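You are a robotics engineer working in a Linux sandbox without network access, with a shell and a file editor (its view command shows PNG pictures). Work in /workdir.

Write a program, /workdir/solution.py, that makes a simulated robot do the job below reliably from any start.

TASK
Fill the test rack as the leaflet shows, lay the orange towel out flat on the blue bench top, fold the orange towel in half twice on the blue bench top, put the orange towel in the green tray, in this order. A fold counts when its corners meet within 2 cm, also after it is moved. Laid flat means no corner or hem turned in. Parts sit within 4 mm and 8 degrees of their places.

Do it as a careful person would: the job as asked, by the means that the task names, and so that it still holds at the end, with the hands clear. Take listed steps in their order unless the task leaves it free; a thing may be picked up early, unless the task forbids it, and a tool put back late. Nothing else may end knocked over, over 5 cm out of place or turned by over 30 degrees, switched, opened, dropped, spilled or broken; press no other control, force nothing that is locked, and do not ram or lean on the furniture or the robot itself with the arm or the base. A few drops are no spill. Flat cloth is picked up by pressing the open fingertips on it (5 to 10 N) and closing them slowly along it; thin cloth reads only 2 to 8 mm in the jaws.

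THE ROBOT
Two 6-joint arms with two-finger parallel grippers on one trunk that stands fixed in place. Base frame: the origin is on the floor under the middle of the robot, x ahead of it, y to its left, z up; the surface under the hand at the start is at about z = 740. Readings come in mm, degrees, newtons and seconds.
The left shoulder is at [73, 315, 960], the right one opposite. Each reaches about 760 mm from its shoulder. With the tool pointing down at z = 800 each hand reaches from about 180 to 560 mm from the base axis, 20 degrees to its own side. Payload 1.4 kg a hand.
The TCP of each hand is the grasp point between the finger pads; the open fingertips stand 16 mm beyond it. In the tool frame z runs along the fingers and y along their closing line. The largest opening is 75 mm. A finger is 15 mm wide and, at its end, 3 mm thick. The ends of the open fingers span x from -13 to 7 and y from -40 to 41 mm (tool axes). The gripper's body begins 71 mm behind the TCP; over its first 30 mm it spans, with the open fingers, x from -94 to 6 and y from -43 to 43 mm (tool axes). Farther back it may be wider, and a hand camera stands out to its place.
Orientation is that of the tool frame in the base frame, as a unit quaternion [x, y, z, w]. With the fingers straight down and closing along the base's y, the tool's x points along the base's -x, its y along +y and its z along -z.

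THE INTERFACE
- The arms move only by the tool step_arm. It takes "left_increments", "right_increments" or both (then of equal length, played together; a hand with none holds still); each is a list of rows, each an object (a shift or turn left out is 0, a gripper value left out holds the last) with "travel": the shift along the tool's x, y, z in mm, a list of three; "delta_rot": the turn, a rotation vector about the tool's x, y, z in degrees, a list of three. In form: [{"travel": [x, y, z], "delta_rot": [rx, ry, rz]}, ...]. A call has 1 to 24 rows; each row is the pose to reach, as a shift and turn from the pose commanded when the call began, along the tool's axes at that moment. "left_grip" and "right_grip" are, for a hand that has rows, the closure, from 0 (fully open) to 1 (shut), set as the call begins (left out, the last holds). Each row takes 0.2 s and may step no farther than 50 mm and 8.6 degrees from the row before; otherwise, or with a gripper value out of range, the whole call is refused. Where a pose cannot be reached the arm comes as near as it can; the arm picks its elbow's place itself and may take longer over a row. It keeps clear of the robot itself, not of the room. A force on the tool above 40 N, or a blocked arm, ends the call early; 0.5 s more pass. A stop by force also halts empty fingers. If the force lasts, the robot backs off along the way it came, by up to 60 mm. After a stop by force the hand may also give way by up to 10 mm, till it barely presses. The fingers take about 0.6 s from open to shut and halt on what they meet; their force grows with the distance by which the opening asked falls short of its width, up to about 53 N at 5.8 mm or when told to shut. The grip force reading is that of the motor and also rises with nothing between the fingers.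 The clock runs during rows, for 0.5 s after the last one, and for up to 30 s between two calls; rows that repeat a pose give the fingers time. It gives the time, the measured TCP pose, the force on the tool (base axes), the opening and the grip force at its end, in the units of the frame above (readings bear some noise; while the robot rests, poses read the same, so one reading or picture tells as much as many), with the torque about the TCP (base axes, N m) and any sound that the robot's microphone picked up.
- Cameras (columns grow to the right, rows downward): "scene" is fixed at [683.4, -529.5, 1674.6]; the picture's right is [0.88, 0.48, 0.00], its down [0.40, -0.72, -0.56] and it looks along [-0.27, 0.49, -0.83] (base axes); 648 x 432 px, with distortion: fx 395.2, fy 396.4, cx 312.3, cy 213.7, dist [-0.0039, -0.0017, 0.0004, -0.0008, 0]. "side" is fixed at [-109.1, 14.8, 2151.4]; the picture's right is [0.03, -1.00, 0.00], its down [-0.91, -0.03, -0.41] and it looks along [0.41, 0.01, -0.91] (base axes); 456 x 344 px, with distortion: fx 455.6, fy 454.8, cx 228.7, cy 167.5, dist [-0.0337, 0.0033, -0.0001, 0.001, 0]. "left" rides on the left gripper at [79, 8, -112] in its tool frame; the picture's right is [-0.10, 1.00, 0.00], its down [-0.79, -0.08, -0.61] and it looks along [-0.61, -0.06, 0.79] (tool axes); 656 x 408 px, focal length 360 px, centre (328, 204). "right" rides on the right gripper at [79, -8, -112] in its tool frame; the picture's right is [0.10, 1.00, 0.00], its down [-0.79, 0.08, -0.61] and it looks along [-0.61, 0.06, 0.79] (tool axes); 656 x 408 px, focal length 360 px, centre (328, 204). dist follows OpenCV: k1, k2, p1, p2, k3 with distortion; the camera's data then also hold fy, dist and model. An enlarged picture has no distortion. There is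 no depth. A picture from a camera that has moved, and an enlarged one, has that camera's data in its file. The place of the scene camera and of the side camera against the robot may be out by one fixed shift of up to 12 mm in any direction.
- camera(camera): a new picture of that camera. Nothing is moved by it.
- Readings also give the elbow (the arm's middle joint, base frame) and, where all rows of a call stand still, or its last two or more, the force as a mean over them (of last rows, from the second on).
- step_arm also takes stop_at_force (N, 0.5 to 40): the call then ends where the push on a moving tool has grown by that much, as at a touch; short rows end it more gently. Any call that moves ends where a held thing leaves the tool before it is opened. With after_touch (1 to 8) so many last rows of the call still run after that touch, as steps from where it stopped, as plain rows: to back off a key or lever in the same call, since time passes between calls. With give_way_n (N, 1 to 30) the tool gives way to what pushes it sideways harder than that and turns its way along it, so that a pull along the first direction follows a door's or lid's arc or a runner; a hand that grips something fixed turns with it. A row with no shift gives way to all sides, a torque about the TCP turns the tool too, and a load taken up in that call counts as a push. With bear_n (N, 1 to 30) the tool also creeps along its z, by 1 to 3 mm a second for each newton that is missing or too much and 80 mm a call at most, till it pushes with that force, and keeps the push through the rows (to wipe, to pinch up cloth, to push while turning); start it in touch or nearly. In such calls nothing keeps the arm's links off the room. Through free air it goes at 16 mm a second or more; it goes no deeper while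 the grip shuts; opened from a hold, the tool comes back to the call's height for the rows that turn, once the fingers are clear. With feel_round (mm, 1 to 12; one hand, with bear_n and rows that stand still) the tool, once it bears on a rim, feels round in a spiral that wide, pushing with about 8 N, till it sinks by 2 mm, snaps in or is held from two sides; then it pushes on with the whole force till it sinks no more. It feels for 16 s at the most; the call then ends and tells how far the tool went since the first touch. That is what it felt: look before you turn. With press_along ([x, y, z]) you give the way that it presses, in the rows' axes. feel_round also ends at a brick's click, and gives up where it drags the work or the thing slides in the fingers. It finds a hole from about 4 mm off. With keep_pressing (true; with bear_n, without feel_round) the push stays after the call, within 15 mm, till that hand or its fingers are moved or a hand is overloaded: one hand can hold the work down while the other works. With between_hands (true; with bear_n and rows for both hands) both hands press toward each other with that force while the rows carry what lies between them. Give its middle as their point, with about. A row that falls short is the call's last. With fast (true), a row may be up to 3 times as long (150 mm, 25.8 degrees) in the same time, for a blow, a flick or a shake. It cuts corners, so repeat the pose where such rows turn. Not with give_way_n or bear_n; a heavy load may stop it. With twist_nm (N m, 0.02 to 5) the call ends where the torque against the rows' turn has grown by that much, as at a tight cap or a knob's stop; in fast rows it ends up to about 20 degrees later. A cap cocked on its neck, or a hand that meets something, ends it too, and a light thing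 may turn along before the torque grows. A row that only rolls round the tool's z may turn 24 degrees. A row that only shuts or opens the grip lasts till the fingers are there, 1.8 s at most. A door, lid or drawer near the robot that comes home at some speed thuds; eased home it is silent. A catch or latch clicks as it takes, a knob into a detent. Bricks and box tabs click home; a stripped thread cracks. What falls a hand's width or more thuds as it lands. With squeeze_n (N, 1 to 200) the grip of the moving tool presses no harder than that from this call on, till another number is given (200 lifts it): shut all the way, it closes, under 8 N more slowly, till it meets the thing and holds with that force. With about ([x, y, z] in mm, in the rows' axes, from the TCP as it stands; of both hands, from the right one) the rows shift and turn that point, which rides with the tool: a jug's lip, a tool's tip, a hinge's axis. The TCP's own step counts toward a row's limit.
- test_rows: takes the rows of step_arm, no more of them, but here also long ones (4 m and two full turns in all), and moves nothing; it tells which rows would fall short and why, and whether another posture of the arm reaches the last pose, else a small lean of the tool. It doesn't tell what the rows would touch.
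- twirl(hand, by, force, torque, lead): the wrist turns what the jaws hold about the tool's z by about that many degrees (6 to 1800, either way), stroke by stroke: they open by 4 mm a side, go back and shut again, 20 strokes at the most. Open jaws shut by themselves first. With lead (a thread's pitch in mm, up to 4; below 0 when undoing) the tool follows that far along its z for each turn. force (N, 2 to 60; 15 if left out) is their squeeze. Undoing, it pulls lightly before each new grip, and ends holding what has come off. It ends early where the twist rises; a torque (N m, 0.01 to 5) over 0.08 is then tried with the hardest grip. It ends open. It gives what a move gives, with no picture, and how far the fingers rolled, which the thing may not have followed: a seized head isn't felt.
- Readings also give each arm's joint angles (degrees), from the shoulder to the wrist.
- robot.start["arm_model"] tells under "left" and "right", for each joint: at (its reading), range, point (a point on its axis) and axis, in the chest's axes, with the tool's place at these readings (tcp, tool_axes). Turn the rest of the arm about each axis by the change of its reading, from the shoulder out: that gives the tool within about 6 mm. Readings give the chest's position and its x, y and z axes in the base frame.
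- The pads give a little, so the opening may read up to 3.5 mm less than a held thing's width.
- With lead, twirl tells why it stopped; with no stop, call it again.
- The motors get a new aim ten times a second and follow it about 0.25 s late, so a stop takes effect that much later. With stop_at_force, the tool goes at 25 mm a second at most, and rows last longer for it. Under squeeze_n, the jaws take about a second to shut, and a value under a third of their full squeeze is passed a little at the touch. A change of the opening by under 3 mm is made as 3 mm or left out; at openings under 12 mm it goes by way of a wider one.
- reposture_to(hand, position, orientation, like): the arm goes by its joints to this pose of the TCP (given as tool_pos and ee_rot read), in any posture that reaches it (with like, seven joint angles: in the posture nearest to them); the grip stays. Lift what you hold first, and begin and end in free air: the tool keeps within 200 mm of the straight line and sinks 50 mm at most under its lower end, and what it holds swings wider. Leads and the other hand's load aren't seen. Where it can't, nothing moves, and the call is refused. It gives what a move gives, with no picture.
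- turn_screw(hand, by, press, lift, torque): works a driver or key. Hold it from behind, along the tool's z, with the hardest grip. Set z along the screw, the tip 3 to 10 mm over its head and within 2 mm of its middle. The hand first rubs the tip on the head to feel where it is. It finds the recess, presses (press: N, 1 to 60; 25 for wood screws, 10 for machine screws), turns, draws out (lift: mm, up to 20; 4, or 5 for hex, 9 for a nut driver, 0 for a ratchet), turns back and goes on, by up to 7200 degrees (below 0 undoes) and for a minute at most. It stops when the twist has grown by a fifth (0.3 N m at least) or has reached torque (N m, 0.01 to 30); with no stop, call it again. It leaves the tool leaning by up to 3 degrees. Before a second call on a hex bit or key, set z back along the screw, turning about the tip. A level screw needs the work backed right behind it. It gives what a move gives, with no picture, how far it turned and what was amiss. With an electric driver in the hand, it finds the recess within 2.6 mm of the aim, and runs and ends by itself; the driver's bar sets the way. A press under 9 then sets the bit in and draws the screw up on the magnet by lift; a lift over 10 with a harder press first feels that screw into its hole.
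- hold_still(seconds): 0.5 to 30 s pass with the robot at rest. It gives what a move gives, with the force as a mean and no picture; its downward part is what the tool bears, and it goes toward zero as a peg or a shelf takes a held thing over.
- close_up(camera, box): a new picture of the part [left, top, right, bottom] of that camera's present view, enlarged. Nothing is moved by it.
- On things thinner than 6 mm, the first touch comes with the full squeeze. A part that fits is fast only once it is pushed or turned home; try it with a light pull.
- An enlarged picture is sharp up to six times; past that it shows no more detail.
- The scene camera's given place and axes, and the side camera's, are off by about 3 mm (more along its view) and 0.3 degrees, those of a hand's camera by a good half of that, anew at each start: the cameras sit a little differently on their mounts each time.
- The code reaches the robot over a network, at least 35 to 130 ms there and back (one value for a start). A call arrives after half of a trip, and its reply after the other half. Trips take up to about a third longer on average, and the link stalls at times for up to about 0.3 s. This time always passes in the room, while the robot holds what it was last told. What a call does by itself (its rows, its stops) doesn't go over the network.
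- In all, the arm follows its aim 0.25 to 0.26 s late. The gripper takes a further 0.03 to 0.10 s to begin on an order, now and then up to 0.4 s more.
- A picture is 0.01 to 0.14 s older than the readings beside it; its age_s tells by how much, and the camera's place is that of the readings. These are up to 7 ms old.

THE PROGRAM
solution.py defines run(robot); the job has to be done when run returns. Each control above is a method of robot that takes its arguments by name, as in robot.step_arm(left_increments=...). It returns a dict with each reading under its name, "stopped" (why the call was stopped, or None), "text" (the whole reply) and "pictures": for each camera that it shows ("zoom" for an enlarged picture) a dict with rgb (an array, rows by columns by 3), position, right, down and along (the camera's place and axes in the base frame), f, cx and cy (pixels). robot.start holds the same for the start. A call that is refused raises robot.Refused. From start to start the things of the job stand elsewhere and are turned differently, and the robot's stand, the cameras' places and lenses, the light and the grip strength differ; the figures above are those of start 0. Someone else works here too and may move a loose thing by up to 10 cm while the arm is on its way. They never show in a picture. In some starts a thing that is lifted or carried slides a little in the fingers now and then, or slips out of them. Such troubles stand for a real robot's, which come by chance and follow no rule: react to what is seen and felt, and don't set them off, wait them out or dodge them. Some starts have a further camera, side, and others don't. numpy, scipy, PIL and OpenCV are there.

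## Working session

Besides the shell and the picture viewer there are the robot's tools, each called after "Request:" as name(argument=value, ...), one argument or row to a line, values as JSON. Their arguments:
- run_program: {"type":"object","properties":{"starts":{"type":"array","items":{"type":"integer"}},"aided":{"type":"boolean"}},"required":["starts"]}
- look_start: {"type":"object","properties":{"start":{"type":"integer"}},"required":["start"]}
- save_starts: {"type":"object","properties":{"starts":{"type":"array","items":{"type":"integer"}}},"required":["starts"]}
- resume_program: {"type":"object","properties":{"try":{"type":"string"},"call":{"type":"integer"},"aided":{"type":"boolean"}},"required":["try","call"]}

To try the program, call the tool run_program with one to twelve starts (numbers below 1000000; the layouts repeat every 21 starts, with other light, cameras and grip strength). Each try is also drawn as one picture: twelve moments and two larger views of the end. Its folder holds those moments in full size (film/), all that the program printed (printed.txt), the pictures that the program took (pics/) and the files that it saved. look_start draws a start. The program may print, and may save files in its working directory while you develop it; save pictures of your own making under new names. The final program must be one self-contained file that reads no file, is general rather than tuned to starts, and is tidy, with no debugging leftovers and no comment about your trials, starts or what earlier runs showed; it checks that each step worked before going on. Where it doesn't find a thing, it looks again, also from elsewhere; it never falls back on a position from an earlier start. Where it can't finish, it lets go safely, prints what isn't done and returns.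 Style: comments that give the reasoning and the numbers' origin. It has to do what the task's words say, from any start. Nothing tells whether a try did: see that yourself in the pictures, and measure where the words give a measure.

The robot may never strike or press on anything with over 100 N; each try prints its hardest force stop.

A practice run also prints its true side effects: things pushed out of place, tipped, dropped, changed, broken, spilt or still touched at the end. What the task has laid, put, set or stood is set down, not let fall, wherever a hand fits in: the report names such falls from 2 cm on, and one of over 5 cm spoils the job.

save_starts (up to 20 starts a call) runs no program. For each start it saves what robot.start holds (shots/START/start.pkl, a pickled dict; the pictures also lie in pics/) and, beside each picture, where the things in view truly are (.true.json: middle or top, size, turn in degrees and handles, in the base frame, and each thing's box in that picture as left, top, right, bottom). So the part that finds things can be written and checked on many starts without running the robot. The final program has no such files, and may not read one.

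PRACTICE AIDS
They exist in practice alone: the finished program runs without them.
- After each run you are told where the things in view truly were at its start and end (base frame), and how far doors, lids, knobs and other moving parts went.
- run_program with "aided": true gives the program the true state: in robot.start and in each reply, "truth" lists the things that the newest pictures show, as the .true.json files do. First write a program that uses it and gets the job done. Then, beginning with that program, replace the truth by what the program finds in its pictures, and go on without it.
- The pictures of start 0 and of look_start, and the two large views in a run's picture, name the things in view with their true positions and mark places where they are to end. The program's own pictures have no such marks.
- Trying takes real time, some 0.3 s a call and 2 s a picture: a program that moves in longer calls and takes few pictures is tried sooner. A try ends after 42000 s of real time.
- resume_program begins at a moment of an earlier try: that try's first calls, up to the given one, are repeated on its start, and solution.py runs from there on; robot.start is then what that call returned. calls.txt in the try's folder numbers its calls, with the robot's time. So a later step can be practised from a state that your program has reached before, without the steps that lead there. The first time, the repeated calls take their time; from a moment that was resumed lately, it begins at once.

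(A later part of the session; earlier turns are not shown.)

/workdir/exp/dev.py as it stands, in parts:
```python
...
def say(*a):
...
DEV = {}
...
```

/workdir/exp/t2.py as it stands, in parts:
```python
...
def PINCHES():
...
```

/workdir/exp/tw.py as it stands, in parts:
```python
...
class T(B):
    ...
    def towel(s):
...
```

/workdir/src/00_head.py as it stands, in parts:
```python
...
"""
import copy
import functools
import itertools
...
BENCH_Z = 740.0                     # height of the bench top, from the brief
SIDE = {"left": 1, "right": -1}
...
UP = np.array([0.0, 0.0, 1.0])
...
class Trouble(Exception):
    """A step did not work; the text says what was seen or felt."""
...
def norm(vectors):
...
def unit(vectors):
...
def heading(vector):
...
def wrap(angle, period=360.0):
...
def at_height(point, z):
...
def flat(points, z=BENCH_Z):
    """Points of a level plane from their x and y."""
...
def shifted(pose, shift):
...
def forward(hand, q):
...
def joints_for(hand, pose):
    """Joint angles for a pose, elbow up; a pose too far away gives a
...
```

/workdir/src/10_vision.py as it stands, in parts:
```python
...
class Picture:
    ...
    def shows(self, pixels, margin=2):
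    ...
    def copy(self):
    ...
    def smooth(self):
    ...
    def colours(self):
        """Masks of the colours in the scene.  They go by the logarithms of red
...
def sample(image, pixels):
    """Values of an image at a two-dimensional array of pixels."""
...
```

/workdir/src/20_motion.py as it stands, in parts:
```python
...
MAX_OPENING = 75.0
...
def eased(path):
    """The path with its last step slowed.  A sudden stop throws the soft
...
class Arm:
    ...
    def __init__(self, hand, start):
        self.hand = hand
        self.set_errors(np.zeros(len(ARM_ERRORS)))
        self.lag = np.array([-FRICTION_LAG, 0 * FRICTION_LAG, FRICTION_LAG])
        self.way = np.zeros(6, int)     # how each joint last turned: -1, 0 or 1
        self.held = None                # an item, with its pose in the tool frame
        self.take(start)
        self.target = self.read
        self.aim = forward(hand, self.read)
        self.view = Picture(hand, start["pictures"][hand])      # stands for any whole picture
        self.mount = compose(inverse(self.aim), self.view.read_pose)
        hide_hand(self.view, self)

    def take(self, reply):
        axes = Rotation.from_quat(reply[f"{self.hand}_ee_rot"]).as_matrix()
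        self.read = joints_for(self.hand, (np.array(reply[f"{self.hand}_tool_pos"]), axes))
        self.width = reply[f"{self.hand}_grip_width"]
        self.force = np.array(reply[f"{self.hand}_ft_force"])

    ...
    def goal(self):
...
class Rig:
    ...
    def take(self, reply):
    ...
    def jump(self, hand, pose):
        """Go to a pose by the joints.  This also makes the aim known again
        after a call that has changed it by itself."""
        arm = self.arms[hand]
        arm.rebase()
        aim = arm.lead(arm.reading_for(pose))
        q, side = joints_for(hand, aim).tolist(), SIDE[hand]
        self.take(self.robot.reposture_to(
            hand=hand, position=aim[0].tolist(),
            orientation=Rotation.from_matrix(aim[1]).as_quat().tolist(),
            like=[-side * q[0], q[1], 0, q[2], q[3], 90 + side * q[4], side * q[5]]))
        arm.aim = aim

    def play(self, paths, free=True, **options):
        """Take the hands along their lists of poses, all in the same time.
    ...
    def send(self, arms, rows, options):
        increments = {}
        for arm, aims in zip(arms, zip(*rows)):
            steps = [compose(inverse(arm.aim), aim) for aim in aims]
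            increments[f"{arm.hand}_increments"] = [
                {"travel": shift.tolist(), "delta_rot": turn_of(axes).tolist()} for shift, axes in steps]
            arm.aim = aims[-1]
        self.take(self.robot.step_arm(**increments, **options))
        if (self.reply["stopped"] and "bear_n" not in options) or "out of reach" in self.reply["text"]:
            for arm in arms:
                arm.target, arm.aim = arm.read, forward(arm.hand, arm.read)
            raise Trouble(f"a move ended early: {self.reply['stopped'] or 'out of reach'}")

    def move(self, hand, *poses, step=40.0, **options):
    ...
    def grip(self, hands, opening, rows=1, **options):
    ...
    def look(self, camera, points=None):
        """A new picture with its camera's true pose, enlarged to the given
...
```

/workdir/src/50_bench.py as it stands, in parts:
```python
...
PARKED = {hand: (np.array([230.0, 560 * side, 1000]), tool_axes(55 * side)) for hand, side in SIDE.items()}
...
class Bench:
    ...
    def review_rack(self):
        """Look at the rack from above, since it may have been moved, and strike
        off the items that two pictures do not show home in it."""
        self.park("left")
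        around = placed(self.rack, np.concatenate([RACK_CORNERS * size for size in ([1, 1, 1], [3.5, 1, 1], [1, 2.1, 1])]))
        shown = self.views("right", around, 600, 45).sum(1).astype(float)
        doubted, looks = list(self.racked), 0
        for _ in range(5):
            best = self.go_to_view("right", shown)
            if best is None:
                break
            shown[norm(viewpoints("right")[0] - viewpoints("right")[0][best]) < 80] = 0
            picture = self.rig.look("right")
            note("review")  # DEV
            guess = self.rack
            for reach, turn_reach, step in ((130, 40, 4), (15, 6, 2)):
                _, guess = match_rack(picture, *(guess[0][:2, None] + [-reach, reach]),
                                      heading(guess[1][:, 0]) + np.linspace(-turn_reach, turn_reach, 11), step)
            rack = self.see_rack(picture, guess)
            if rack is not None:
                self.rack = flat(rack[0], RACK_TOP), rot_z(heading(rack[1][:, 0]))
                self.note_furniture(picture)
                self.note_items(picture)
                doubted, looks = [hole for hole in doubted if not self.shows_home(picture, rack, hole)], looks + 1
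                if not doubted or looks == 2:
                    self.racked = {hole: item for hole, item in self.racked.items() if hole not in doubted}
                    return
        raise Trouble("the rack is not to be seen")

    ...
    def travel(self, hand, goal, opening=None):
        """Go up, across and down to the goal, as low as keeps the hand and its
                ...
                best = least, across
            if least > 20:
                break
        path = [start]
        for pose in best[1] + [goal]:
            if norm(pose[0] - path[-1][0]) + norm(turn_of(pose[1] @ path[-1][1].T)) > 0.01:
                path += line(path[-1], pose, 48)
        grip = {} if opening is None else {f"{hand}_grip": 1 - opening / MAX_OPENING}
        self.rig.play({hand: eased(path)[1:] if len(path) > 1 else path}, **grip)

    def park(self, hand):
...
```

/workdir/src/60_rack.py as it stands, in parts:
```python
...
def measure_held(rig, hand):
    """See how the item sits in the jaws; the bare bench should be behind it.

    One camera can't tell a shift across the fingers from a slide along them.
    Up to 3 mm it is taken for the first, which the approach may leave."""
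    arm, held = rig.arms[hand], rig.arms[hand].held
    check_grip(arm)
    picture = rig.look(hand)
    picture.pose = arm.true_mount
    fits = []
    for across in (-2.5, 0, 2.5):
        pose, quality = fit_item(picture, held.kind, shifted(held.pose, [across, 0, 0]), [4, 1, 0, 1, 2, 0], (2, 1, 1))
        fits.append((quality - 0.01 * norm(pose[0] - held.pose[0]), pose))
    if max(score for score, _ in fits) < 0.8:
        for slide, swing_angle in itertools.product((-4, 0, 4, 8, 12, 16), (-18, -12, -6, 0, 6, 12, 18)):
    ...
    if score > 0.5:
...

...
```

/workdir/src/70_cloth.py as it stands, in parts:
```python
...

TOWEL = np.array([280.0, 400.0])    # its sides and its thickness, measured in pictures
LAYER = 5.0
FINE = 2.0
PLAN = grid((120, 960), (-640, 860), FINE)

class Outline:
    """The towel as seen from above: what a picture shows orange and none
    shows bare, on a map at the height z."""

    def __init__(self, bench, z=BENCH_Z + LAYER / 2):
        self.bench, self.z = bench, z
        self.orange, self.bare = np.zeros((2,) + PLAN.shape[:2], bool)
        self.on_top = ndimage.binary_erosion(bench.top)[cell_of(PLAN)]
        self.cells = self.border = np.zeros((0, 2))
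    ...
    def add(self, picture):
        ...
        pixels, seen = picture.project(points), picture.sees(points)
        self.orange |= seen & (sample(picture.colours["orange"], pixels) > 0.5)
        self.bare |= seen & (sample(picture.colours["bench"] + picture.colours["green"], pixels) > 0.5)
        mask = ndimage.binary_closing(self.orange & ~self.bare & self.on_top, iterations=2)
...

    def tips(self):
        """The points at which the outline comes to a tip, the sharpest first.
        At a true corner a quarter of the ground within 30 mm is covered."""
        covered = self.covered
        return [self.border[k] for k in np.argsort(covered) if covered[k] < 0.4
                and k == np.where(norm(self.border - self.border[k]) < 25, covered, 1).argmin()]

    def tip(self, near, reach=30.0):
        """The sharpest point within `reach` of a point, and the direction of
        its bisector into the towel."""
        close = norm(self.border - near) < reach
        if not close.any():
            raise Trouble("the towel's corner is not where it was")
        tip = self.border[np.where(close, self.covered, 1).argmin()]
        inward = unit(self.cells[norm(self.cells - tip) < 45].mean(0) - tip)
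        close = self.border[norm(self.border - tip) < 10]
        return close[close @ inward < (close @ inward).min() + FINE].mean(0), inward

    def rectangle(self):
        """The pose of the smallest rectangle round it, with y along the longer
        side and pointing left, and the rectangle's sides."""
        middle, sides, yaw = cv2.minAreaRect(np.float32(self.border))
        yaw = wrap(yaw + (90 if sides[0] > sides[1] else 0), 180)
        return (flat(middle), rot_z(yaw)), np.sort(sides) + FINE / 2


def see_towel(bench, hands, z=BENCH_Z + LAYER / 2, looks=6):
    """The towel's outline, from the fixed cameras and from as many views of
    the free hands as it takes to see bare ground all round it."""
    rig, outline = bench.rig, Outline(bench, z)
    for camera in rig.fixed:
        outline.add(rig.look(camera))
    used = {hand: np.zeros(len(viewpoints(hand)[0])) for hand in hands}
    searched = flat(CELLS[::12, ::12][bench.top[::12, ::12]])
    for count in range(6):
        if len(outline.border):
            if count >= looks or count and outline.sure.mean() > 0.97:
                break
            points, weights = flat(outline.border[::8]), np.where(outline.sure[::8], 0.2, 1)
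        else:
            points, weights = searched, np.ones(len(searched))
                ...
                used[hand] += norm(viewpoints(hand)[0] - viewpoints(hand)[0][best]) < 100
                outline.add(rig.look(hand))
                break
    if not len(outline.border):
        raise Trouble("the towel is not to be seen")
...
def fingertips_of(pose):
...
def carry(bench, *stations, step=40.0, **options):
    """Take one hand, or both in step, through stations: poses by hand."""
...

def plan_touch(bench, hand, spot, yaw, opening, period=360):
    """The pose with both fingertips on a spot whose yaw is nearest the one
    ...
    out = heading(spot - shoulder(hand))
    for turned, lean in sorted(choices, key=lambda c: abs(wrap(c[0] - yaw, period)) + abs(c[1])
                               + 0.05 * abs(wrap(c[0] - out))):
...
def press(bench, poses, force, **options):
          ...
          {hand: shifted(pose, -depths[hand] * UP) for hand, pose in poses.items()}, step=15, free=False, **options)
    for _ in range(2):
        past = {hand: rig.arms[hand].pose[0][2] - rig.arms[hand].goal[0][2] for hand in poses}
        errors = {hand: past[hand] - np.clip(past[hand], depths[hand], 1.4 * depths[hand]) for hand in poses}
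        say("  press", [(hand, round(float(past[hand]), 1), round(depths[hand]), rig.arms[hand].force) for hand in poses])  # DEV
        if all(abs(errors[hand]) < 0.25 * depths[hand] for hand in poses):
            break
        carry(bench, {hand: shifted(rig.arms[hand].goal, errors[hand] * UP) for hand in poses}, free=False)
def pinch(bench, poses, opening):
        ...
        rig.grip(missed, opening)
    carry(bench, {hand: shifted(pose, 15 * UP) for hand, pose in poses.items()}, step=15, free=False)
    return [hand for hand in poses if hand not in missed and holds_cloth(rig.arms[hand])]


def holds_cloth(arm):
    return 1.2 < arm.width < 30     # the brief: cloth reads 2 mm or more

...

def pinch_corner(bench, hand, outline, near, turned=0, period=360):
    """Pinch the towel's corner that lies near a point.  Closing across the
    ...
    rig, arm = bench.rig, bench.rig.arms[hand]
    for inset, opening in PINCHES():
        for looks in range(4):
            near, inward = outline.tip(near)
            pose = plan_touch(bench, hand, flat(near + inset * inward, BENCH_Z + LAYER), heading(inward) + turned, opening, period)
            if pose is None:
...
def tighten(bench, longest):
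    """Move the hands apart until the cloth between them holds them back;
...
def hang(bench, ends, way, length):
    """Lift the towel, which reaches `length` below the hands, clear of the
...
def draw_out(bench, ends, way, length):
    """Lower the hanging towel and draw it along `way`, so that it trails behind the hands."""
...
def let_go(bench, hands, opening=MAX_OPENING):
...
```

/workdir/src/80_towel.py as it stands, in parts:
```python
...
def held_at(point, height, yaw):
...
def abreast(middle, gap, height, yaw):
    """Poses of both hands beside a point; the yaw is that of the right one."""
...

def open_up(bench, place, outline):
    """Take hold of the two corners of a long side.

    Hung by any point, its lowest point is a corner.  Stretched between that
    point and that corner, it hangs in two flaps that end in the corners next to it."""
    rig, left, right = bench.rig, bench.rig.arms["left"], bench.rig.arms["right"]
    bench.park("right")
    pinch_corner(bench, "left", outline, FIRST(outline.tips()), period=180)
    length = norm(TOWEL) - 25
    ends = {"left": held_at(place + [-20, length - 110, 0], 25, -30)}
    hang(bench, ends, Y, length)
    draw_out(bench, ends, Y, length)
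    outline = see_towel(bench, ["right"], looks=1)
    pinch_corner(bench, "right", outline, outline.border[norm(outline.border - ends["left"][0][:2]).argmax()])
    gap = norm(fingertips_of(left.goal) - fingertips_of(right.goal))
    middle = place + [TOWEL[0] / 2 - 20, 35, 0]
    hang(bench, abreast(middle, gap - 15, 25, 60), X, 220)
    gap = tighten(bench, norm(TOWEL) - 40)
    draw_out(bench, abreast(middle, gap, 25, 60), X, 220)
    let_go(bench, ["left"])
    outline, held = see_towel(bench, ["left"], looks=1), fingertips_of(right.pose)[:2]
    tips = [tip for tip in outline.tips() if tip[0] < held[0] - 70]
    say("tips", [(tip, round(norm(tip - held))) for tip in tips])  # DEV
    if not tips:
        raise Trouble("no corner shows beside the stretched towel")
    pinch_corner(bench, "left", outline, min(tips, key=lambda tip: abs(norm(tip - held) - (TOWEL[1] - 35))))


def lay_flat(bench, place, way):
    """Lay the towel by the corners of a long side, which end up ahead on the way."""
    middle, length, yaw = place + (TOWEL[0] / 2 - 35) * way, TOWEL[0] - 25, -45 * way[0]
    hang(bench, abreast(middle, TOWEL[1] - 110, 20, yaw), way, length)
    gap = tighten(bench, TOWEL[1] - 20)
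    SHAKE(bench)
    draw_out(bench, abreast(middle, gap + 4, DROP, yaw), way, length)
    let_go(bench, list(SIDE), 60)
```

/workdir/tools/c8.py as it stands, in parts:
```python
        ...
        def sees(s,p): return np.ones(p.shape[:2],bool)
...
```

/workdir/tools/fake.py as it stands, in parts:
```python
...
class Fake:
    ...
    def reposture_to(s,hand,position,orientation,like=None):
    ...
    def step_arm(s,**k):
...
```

View /workdir/v/p.png

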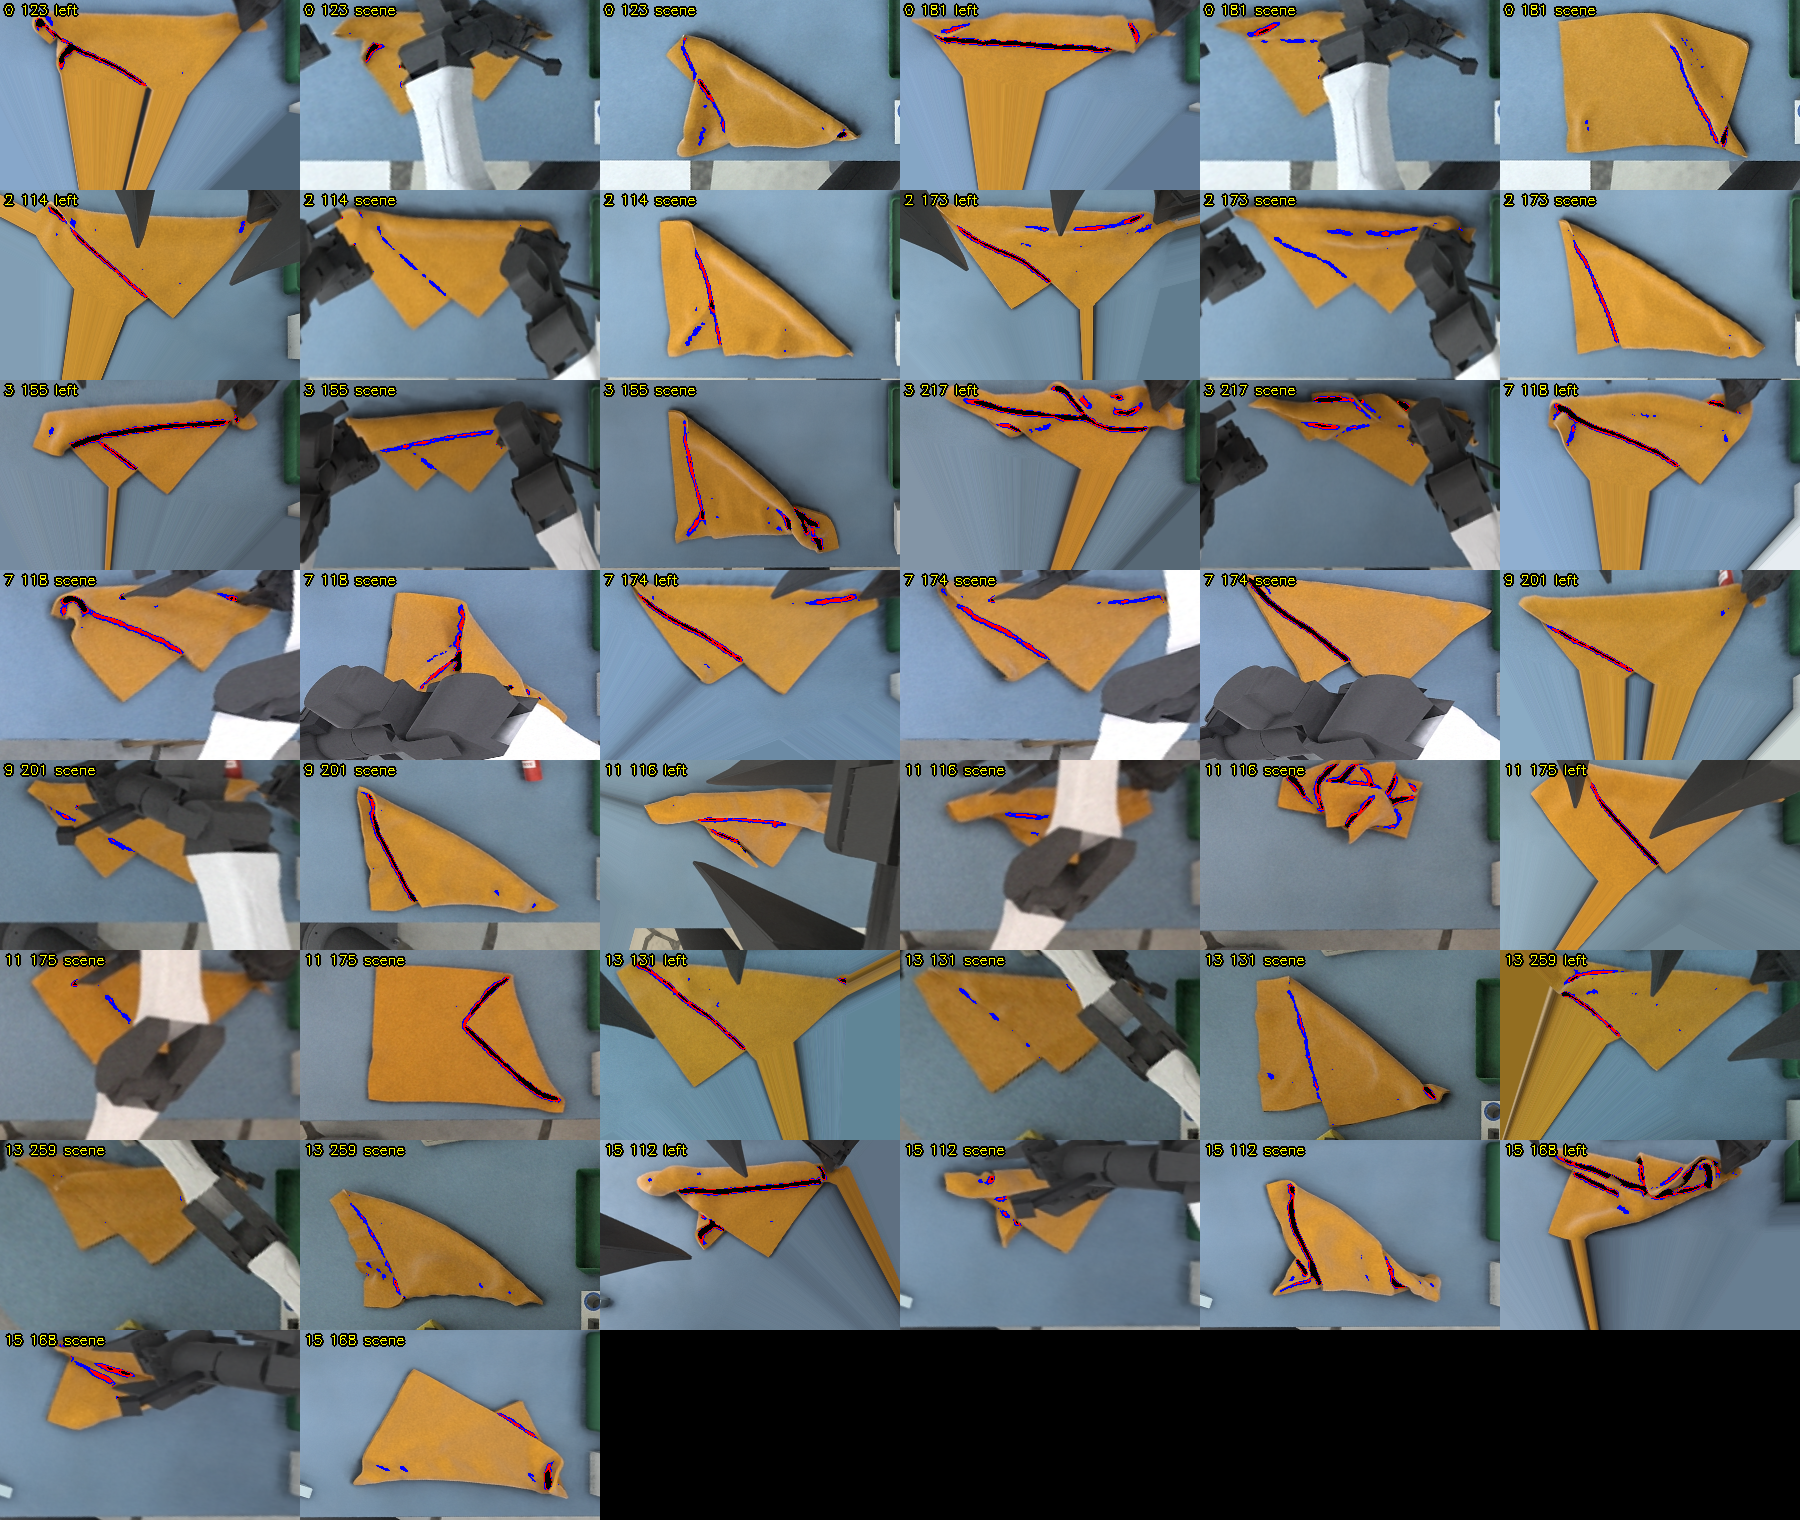

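```bash
cd /workdir; python3 - <<'E'
import re
def sub(path, a, b):
    s=open(path).read(); assert s.count(a)==1,(path,a,s.count(a)); open(path,'w').write(s.replace(a,b))
m='src/20_motion.py'
sub(m,'''        self.held = None                # an item, with its pose in the tool frame
''','''        self.held = None                # an item, with its pose in the tool frame
        self.astray = False             # whether the robot has changed the aim by itself
''')
sub(m,'''    def take(self, reply):
        self.reply = reply
        for arm in self.arms.values():
            arm.take(reply)
''','''    def order(self, control, **arguments):
        try:
            self.reply = control(**arguments)
        except self.robot.Refused as refusal:
            raise Trouble(f"a move was refused: {refusal}") from refusal
        for arm in self.arms.values():
            arm.take(self.reply)
''')
sub(m,'''        self.take(self.robot.reposture_to(
            hand=hand, position=aim[0].tolist(),
            orientation=Rotation.from_matrix(aim[1]).as_quat().tolist(),
            like=[-side * q[0], q[1], 0, q[2], q[3], 90 + side * q[4], side * q[5]]))
        arm.aim = aim
''','''        self.order(self.robot.reposture_to, hand=hand, position=aim[0].tolist(),
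                   orientation=Rotation.from_matrix(aim[1]).as_quat().tolist(),
                   like=[-side * q[0], q[1], 0, q[2], q[3], 90 + side * q[4], side * q[5]])
        arm.aim, arm.astray = aim, False
''')
sub(m,'''        self.take(self.robot.step_arm(**increments, **options))
        if (self.reply["stopped"] and "bear_n" not in options) or "out of reach" in self.reply["text"]:
            for arm in arms:
                arm.target, arm.aim = arm.read, forward(arm.hand, arm.read)
            raise Trouble(f"a move ended early: {self.reply['stopped'] or 'out of reach'}")
''','''        self.order(self.robot.step_arm, **increments, **options)
        if self.reply["stopped"] or "out of reach" in self.reply["text"]:
            for arm in arms:
                arm.astray = True
            # A row that falls only a little short does no harm.
            if self.reply["stopped"] or any(abs(joints_for(arm.hand, arm.aim) - arm.read).max() > 8 for arm in arms):
                for arm in arms:
                    arm.target, arm.aim = arm.read, forward(arm.hand, arm.read)
                raise Trouble(f"a move ended early: {self.reply['stopped'] or 'out of reach'}")
''')
sub('src/50_bench.py','''        self.rig.play({hand: eased(path)[1:] if len(path) > 1 else path}, **grip)
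''','''        self.rig.play({hand: eased(path)[1:] if len(path) > 1 else path}, not arm.astray, **grip)
        if arm.astray:
            self.rig.jump(hand, goal)
''')
c='src/70_cloth.py'
sub(c,"TOWEL = np.array([280.0, 400.0])","TOWEL = np.array([275.0, 395.0])")
sub(c,'''        self.orange, self.bare = np.zeros((2,) + PLAN.shape[:2], bool)
''','''        self.orange, self.bare, self.lines = np.zeros((3,) + PLAN.shape[:2], bool)
''')
sub(c,'''        self.orange |= seen & (sample(picture.colours["orange"], pixels) > 0.5)
''','''        orange = seen & (sample(picture.colours["orange"], pixels) > 0.5)
        self.orange |= orange
        # A hem that lies on the cloth is 8 to 15 % darker than its surroundings, the weave 3 % at most.
        light = cv2.GaussianBlur(np.log(sample(picture.smooth[..., 0], pixels) + 4), (0, 0), 0.8)
        darker = cv2.morphologyEx(light, cv2.MORPH_BLACKHAT, cv2.getStructuringElement(cv2.MORPH_ELLIPSE, (9, 9)))
        self.lines |= (darker > 0.06) & ndimage.binary_erosion(ndimage.binary_closing(orange, iterations=2), iterations=3)
''')
s=open(c).read()
a=s.index('    def tips(self):'); b=s.index('    def rectangle(self):')
s=s[:a]+'''    def tips(self):
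        """The points at which the outline comes to a tip, the sharpest first.
        At a true corner a quarter of the ground within 30 mm is covered."""
        covered = np.where(self.sure, self.covered, 1)
        return [self.border[k] for k in np.argsort(covered) if covered[k] < 0.4
                and k == np.where(norm(self.border - self.border[k]) < 25, covered, 1).argmin()]

    def tip(self, near):
        """The tip nearest a point, and the direction of its bisector into the towel."""
        tip = min(self.tips(), key=lambda tip: norm(tip - near), default=None)
        if tip is None or norm(tip - near) > 110:
            raise Trouble("the towel's corner is not where it was")
        inward = unit(self.cells[norm(self.cells - tip) < 45].mean(0) - tip)
        close = self.border[norm(self.border - tip) < 10]
        return close[close @ inward < (close @ inward).min() + FINE].mean(0), inward

    def hem_share(self, start, end, slack):
        """On what share of the way from one point to another a hem shows.  It
        may be bowed, and pass the second point by `slack`."""
        edges = self.lines.copy()
        edges[fine_cell_of(self.border)] = True
        edges = ndimage.binary_dilation(edges, iterations=2)
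        along, across = np.linspace(0.08, 0.8, 50)[:, None], unit(end - start)[::-1] * [1, -1]
        return max(edges[fine_cell_of(start + along * (end - start + miss * across)
                                      + 4 * along * (1 - along) * bow * across)].mean()
                   for miss in np.arange(-slack, slack + 1, 5) for bow in range(-24, 25, 4))

'''+s[b:]
s=s.replace('''

class Outline:''','''

def fine_cell_of(points):
    index = np.rint((points - PLAN[0, 0]) / FINE).astype(int)
    return tuple(np.clip(index, 0, np.array(PLAN.shape[:2]) - 1).T)


class Outline:''')
s=s.replace('''def see_towel(bench, hands, z=BENCH_Z + LAYER / 2, looks=6):
    """The towel's outline, from the fixed cameras and from as many views of
    the free hands as it takes to see bare ground all round it."""
    rig, outline = bench.rig, Outline(bench, z)
    for camera in rig.fixed:
        outline.add(rig.look(camera))
''','''def see_towel(bench, hands, z=BENCH_Z + LAYER / 2):
    """The towel's outline, from the fixed cameras and from as many views of
    these hands as it takes to have seen all of it from near, with bare ground
    all round it, except where the other hand holds it."""
    rig, outline, close = bench.rig, Outline(bench, z), np.zeros(PLAN.shape[:2], bool)
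    for camera in rig.fixed:
        outline.add(rig.look(camera))
''')
s=s.replace('''            if count >= looks or count and outline.sure.mean() > 0.97:
                break
            points, weights = flat(outline.border[::8]), np.where(outline.sure[::8], 0.2, 1)
''','''            wanted = ~outline.sure | ~close[fine_cell_of(outline.border)]
            for hand in set(SIDE) - set(hands):
                wanted &= norm(outline.border - rig.arms[hand].goal[0][:2]) > 150
            if wanted.mean() < 0.08:
                break
            points, weights = flat(outline.border[::8]), np.where(wanted[::8], 1, 0.1)
''')
s=s.replace('''                outline.add(rig.look(hand))
                break
''','''                picture = rig.look(hand)
                outline.add(picture)
                close |= picture.sees(flat(PLAN))
                break
''')
s=s.replace("for count in range(6):\n        if len(outline.border)","for _ in range(5):\n        if len(outline.border)")
s=s.replace('''    carry(bench, {hand: shifted(pose, 15 * UP) for hand, pose in poses.items()}, step=15, free=False)
    return [hand for hand in poses if hand not in missed and holds_cloth(rig.arms[hand])]
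''','''    for _ in range(2):
        with contextlib.suppress(Trouble):      # the robot stops if the cloth slips out
            carry(bench, {hand: shifted(pose, 15 * UP) for hand, pose in poses.items()}, step=15, free=False)
            break
    return [hand for hand in poses if hand not in missed and holds_cloth(rig.arms[hand])]
''')
s=s.replace("return 1.2 < arm.width < 30 ","return 1.7 < arm.width < 30 ")
s=s.replace("def pinch_corner(bench, hand, outline, near, turned=0, period=360):","def pinch_corner(bench, hand, outline, near, turned=0):")
s=s.replace("for inset, opening in PINCHES():","for inset, opening in ((34, 56), (42, 56), (42, 72)):")
s=s.replace("heading(inward) + turned, opening, period)","heading(inward) + turned, opening)")
s=s.replace("def plan_touch(bench, hand, spot, yaw, opening, period=360):","def plan_touch(bench, hand, spot, yaw, opening):").replace("abs(wrap(c[0] - yaw, period))","abs(wrap(c[0] - yaw))")
s+='''

def put_down(bench, place):
    """After trouble: lay down what the hands still hold, and raise them."""
    rig = bench.rig
    ends = {hand: held_at(np.clip(fingertips_of(arm.goal), place - [100, 200, 0], place + [80, 200, 0]), 30,
                          heading(np.cross(arm.goal[1][:, 1], UP)))
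            for hand, arm in rig.arms.items() if holds_cloth(arm)}
    if ends:
        with contextlib.suppress(Trouble):
            carry(bench, ends, step=25, free=False)
    for hand, arm in rig.arms.items():
        with contextlib.suppress(Trouble):
            rig.grip([hand], MAX_OPENING, 2, squeeze_n=200)
            carry(bench, {hand: (at_height(arm.goal[0], max(arm.goal[0][2], BENCH_Z + 130)), arm.goal[1])}, free=False)
    for hand in SIDE:
        with contextlib.suppress(Trouble):
            bench.travel(hand, PARKED[hand])
'''
open(c,'w').write(s)
sub('src/00_head.py','import copy\n','import contextlib\nimport copy\n')
t='src/80_towel.py'
s=open(t).read()
s=s[:s.index('def open_up')]+'''def open_up(bench, place, outline):
    """Take hold of the two corners of a long side.

    Hung by any point, its lowest point is a corner.  Stretched between that
    point and that corner, it hangs in two flaps that end in the corners next to it."""
    rig, left, right = bench.rig, bench.rig.arms["left"], bench.rig.arms["right"]
    bench.park("right")
    tips = outline.tips()[:3]
    if not tips:
        raise Trouble("no corner of the towel shows")
    pinch_corner(bench, "left", outline, min(tips, key=lambda tip: tip[0] - tip[1]))
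    length = norm(TOWEL) - 25
    ends = {"left": held_at(place + [-20, length - 110, 0], 25, -30)}
    hang(bench, ends, Y, length)
    draw_out(bench, ends, Y, length)
    outline = see_towel(bench, ["right"])
    pinch_corner(bench, "right", outline, outline.border[norm(outline.border - ends["left"][0][:2]).argmax()])
    gap = norm(fingertips_of(left.goal) - fingertips_of(right.goal))
    middle = place + [TOWEL[0] / 2 - 20, 35, 0]
    hang(bench, abreast(middle, gap - 15, 25, 60), X, 220)
    gap = tighten(bench, norm(TOWEL) - 40)
    draw_out(bench, abreast(middle, gap, 25, 60), X, 220)
    let_go(bench, ["right"])
    # Only the upper flap's corner will do; the upper flap would hang over the other's hem.
    outline, held = see_towel(bench, ["right"]), fingertips_of(left.pose)[:2]
    tips = [tip for tip in outline.tips() if tip[0] < held[0] - 70 and abs(norm(tip - held) - TOWEL[1] + 40) < 70]
    shares = [outline.hem_share(tip, held, 50) for tip in tips]
    say("tips", [(tip, round(norm(tip - held)), round(outline.hem_share(tip, held, 50), 2)) for tip in outline.tips()])  # DEV
    if max(shares, default=0) < 0.7:
        raise Trouble("no long hem of the towel lies open")
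    pinch_corner(bench, "right", outline, tips[np.argmax(shares)])


def lay_flat(bench, place, way):
    """Lay the towel by the corners of a long side, which end up ahead on the way."""
    middle, length, yaw = place + (TOWEL[0] / 2 - 35) * way, TOWEL[0] - 25, -45 * way[0]
    hang(bench, abreast(middle, TOWEL[1] - 110, 20, yaw), way, length)
    gap = tighten(bench, TOWEL[1] - 20)
    RELEASE(bench, middle, gap, yaw, way, length)


def open_hem(outline, last_way):
    """The left and right corner of the best long hem that lies open across the
    robot's front, and the way from the towel to it; None if there is none."""
    best = np.inf, None
    for right, left in itertools.permutations(outline.tips()[:6], 2):
        short = TOWEL[1] - norm(left - right)
        if left[1] - right[1] > 250 and -25 < short < 60 and outline.hem_share(left, right, 0) > 0.85:
            way = X * np.sign((left + right)[0] / 2 - outline.cells[:, 0].mean())
            creases = sum((norm(PLAN[outline.lines] - corner) < 70).sum() for corner in (left, right))
            cost = abs(short) + 0.1 * creases + 15 * (way @ last_way > 0)
            say("  hem", left, right, round(short), creases, round(cost))  # DEV
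            if cost < best[0]:
                best = cost, ({"left": left, "right": right}, way)
    return best[1]
'''
open(t,'w').write(s)
E
sed -i 's/rig.take(p\[.last.\]); return/[a.take(p["last"]) for a in rig.arms.values()]; return/' tools/rp.py; grep -n "take" tools/rp.py; grep -n "rig.take\|self.take(self" src/*.py exp/dev.py
```

```text
15:        [a.take(p["last"]) for a in rig.arms.values()]; return rig.place_picture(S.Picture(p['cam'],p['data']))
```

```bash
cd /workdir; sed -n 1,135p src/70_cloth.py; tail -n 62 src/80_towel.py; ls exp
```

```text
# ---------------------------------------------------------- seeing the towel

TOWEL = np.array([275.0, 395.0])    # its sides and its thickness, measured in pictures
LAYER = 5.0
FINE = 2.0
PLAN = grid((120, 960), (-640, 860), FINE)


def fine_cell_of(points):
    index = np.rint((points - PLAN[0, 0]) / FINE).astype(int)
    return tuple(np.clip(index, 0, np.array(PLAN.shape[:2]) - 1).T)


class Outline:
    """The towel as seen from above: what a picture shows orange and none
    shows bare, on a map at the height z."""

    def __init__(self, bench, z=BENCH_Z + LAYER / 2):
        self.bench, self.z = bench, z
        self.orange, self.bare, self.lines = np.zeros((3,) + PLAN.shape[:2], bool)
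        self.on_top = ndimage.binary_erosion(bench.top)[cell_of(PLAN)]
        self.cells = self.border = np.zeros((0, 2))
        self.sure = np.zeros(0, bool)   # which points of the border have bare ground beside them

    def add(self, picture):
        note("outline")  # DEV
        points = flat(PLAN, self.z)
        pixels, seen = picture.project(points), picture.sees(points)
        orange = seen & (sample(picture.colours["orange"], pixels) > 0.5)
        self.orange |= orange
        # A hem that lies on the cloth is 8 to 15 % darker than its surroundings, the weave 3 % at most.
        light = cv2.GaussianBlur(np.log(sample(picture.smooth[..., 0], pixels) + 4), (0, 0), 0.8)
        darker = cv2.morphologyEx(light, cv2.MORPH_BLACKHAT, cv2.getStructuringElement(cv2.MORPH_ELLIPSE, (9, 9)))
        self.lines |= (darker > 0.06) & ndimage.binary_erosion(ndimage.binary_closing(orange, iterations=2), iterations=3)
        self.bare |= seen & (sample(picture.colours["bench"] + picture.colours["green"], pixels) > 0.5)
        mask = ndimage.binary_closing(self.orange & ~self.bare & self.on_top, iterations=2)
        mask = ndimage.binary_fill_holes(largest_patch(ndimage.binary_opening(mask)))
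        if mask.sum() > 100:
            border = max(cv2.findContours(np.uint8(mask), cv2.RETR_EXTERNAL, cv2.CHAIN_APPROX_NONE)[0], key=len)
            border = tuple(border[:, 0, ::-1].T)
            self.cells, self.border = PLAN[mask], PLAN[border]
            disc = np.float32(norm(grid((-30, 31), (-30, 31), FINE)) <= 30)
            self.covered = cv2.filter2D(np.float32(mask), -1, disc / disc.sum())[border]
            self.sure = ndimage.binary_dilation((self.bare | ~self.on_top) & ~mask, iterations=6)[border]
        return self

    def tips(self):
        """The points at which the outline comes to a tip, the sharpest first.
        At a true corner a quarter of the ground within 30 mm is covered."""
        covered = np.where(self.sure, self.covered, 1)
        return [self.border[k] for k in np.argsort(covered) if covered[k] < 0.4
                and k == np.where(norm(self.border - self.border[k]) < 25, covered, 1).argmin()]

    def tip(self, near):
        """The tip nearest a point, and the direction of its bisector into the towel."""
        tip = min(self.tips(), key=lambda tip: norm(tip - near), default=None)
        if tip is None or norm(tip - near) > 110:
            raise Trouble("the towel's corner is not where it was")
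        inward = unit(self.cells[norm(self.cells - tip) < 45].mean(0) - tip)
        close = self.border[norm(self.border - tip) < 10]
        return close[close @ inward < (close @ inward).min() + FINE].mean(0), inward

    def hem_share(self, start, end, slack):
        """On what share of the way from one point to another a hem shows.  It
        may be bowed, and pass the second point by `slack`."""
        edges = self.lines.copy()
        edges[fine_cell_of(self.border)] = True
        edges = ndimage.binary_dilation(edges, iterations=2)
        along, across = np.linspace(0.08, 0.8, 50)[:, None], unit(end - start)[::-1] * [1, -1]
        return max(edges[fine_cell_of(start + along * (end - start + miss * across)
                                      + 4 * along * (1 - along) * bow * across)].mean()
                   for miss in np.arange(-slack, slack + 1, 5) for bow in range(-24, 25, 4))

    def rectangle(self):
        """The pose of the smallest rectangle round it, with y along the longer
        side and pointing left, and the rectangle's sides."""
        middle, sides, yaw = cv2.minAreaRect(np.float32(self.border))
        yaw = wrap(yaw + (90 if sides[0] > sides[1] else 0), 180)
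        return (flat(middle), rot_z(yaw)), np.sort(sides) + FINE / 2


def see_towel(bench, hands, z=BENCH_Z + LAYER / 2):
    """The towel's outline, from the fixed cameras and from as many views of
    these hands as it takes to have seen all of it from near, with bare ground
    all round it, except where the other hand holds it."""
    rig, outline, close = bench.rig, Outline(bench, z), np.zeros(PLAN.shape[:2], bool)
    for camera in rig.fixed:
        outline.add(rig.look(camera))
    used = {hand: np.zeros(len(viewpoints(hand)[0])) for hand in hands}
    searched = flat(CELLS[::12, ::12][bench.top[::12, ::12]])
    for _ in range(5):
        if len(outline.border):
            wanted = ~outline.sure | ~close[fine_cell_of(outline.border)]
            for hand in set(SIDE) - set(hands):
                wanted &= norm(outline.border - rig.arms[hand].goal[0][:2]) > 150
            if wanted.mean() < 0.08:
                break
            points, weights = flat(outline.border[::8]), np.where(wanted[::8], 1, 0.1)
        else:
            points, weights = searched, np.ones(len(searched))
        scores = {hand: bench.views(hand, points, 560, 45) @ weights / (1 + used[hand]) / (
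            1 + norm(viewpoints(hand)[0] - rig.arms[hand].goal[0]) / 2000) for hand in hands}
        for hand in sorted(hands, key=lambda hand: -scores[hand].max()):
            best = bench.go_to_view(hand, scores[hand])
            if best is not None:
                used[hand] += norm(viewpoints(hand)[0] - viewpoints(hand)[0][best]) < 100
                picture = rig.look(hand)
                outline.add(picture)
                close |= picture.sees(flat(PLAN))
                break
    if not len(outline.border):
        raise Trouble("the towel is not to be seen")
    bench.towel[:] = False
    bench.towel[cell_of(outline.cells)] = True
    return outline


# -------------------------------------------------------- handling the towel

PRESS = 7.5         # the middle of the brief's 5 to 10 N
FINGER_END = np.array([2.0, 0, 16])


def touching(spot, axes):
    """The pose at which the fingertips are at a spot."""
    return spot - axes @ FINGER_END, axes


def fingertips_of(pose):
    return placed(pose, FINGER_END)


def give(hand, pose, force):
    """How far the soft arm must be sent past a contact to press with a force.
    It yields 1 mm for each newton at 325 mm from its shoulder."""


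def abreast(middle, gap, height, yaw):
    """Poses of both hands beside a point; the yaw is that of the right one."""
    return {hand: held_at(middle + side * gap / 2 * Y, height, -side * yaw) for hand, side in SIDE.items()}


def open_up(bench, place, outline):
    """Take hold of the two corners of a long side.

    Hung by any point, its lowest point is a corner.  Stretched between that
    point and that corner, it hangs in two flaps that end in the corners next to it."""
    rig, left, right = bench.rig, bench.rig.arms["left"], bench.rig.arms["right"]
    bench.park("right")
    tips = outline.tips()[:3]
    if not tips:
        raise Trouble("no corner of the towel shows")
    pinch_corner(bench, "left", outline, min(tips, key=lambda tip: tip[0] - tip[1]))
    length = norm(TOWEL) - 25
    ends = {"left": held_at(place + [-20, length - 110, 0], 25, -30)}
    hang(bench, ends, Y, length)
    draw_out(bench, ends, Y, length)
    outline = see_towel(bench, ["right"])
    pinch_corner(bench, "right", outline, outline.border[norm(outline.border - ends["left"][0][:2]).argmax()])
    gap = norm(fingertips_of(left.goal) - fingertips_of(right.goal))
    middle = place + [TOWEL[0] / 2 - 20, 35, 0]
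    hang(bench, abreast(middle, gap - 15, 25, 60), X, 220)
    gap = tighten(bench, norm(TOWEL) - 40)
    draw_out(bench, abreast(middle, gap, 25, 60), X, 220)
    let_go(bench, ["right"])
    # Only the upper flap's corner will do; the upper flap would hang over the other's hem.
    outline, held = see_towel(bench, ["right"]), fingertips_of(left.pose)[:2]
    tips = [tip for tip in outline.tips() if tip[0] < held[0] - 70 and abs(norm(tip - held) - TOWEL[1] + 40) < 70]
    shares = [outline.hem_share(tip, held, 50) for tip in tips]
    say("tips", [(tip, round(norm(tip - held)), round(outline.hem_share(tip, held, 50), 2)) for tip in outline.tips()])  # DEV
    if max(shares, default=0) < 0.7:
        raise Trouble("no long hem of the towel lies open")
    pinch_corner(bench, "right", outline, tips[np.argmax(shares)])


def lay_flat(bench, place, way):
    """Lay the towel by the corners of a long side, which end up ahead on the way."""
    middle, length, yaw = place + (TOWEL[0] / 2 - 35) * way, TOWEL[0] - 25, -45 * way[0]
    hang(bench, abreast(middle, TOWEL[1] - 110, 20, yaw), way, length)
    gap = tighten(bench, TOWEL[1] - 20)
    RELEASE(bench, middle, gap, yaw, way, length)


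def open_hem(outline, last_way):
    """The left and right corner of the best long hem that lies open across the
    robot's front, and the way from the towel to it; None if there is none."""
    best = np.inf, None
    for right, left in itertools.permutations(outline.tips()[:6], 2):
        short = TOWEL[1] - norm(left - right)
        if left[1] - right[1] > 250 and -25 < short < 60 and outline.hem_share(left, right, 0) > 0.85:
            way = X * np.sign((left + right)[0] / 2 - outline.cells[:, 0].mean())
            creases = sum((norm(PLAN[outline.lines] - corner) < 70).sum() for corner in (left, right))
            cost = abs(short) + 0.1 * creases + 15 * (way @ last_way > 0)
            say("  hem", left, right, round(short), creases, round(cost))  # DEV
            if cost < best[0]:
                best = cost, ({"left": left, "right": right}, way)
    return best[1]
base.py
dev.py
e1.py
e2.py
e3.py
e4.py
rackfit.py
t1.py
t2.py
tw.py
```

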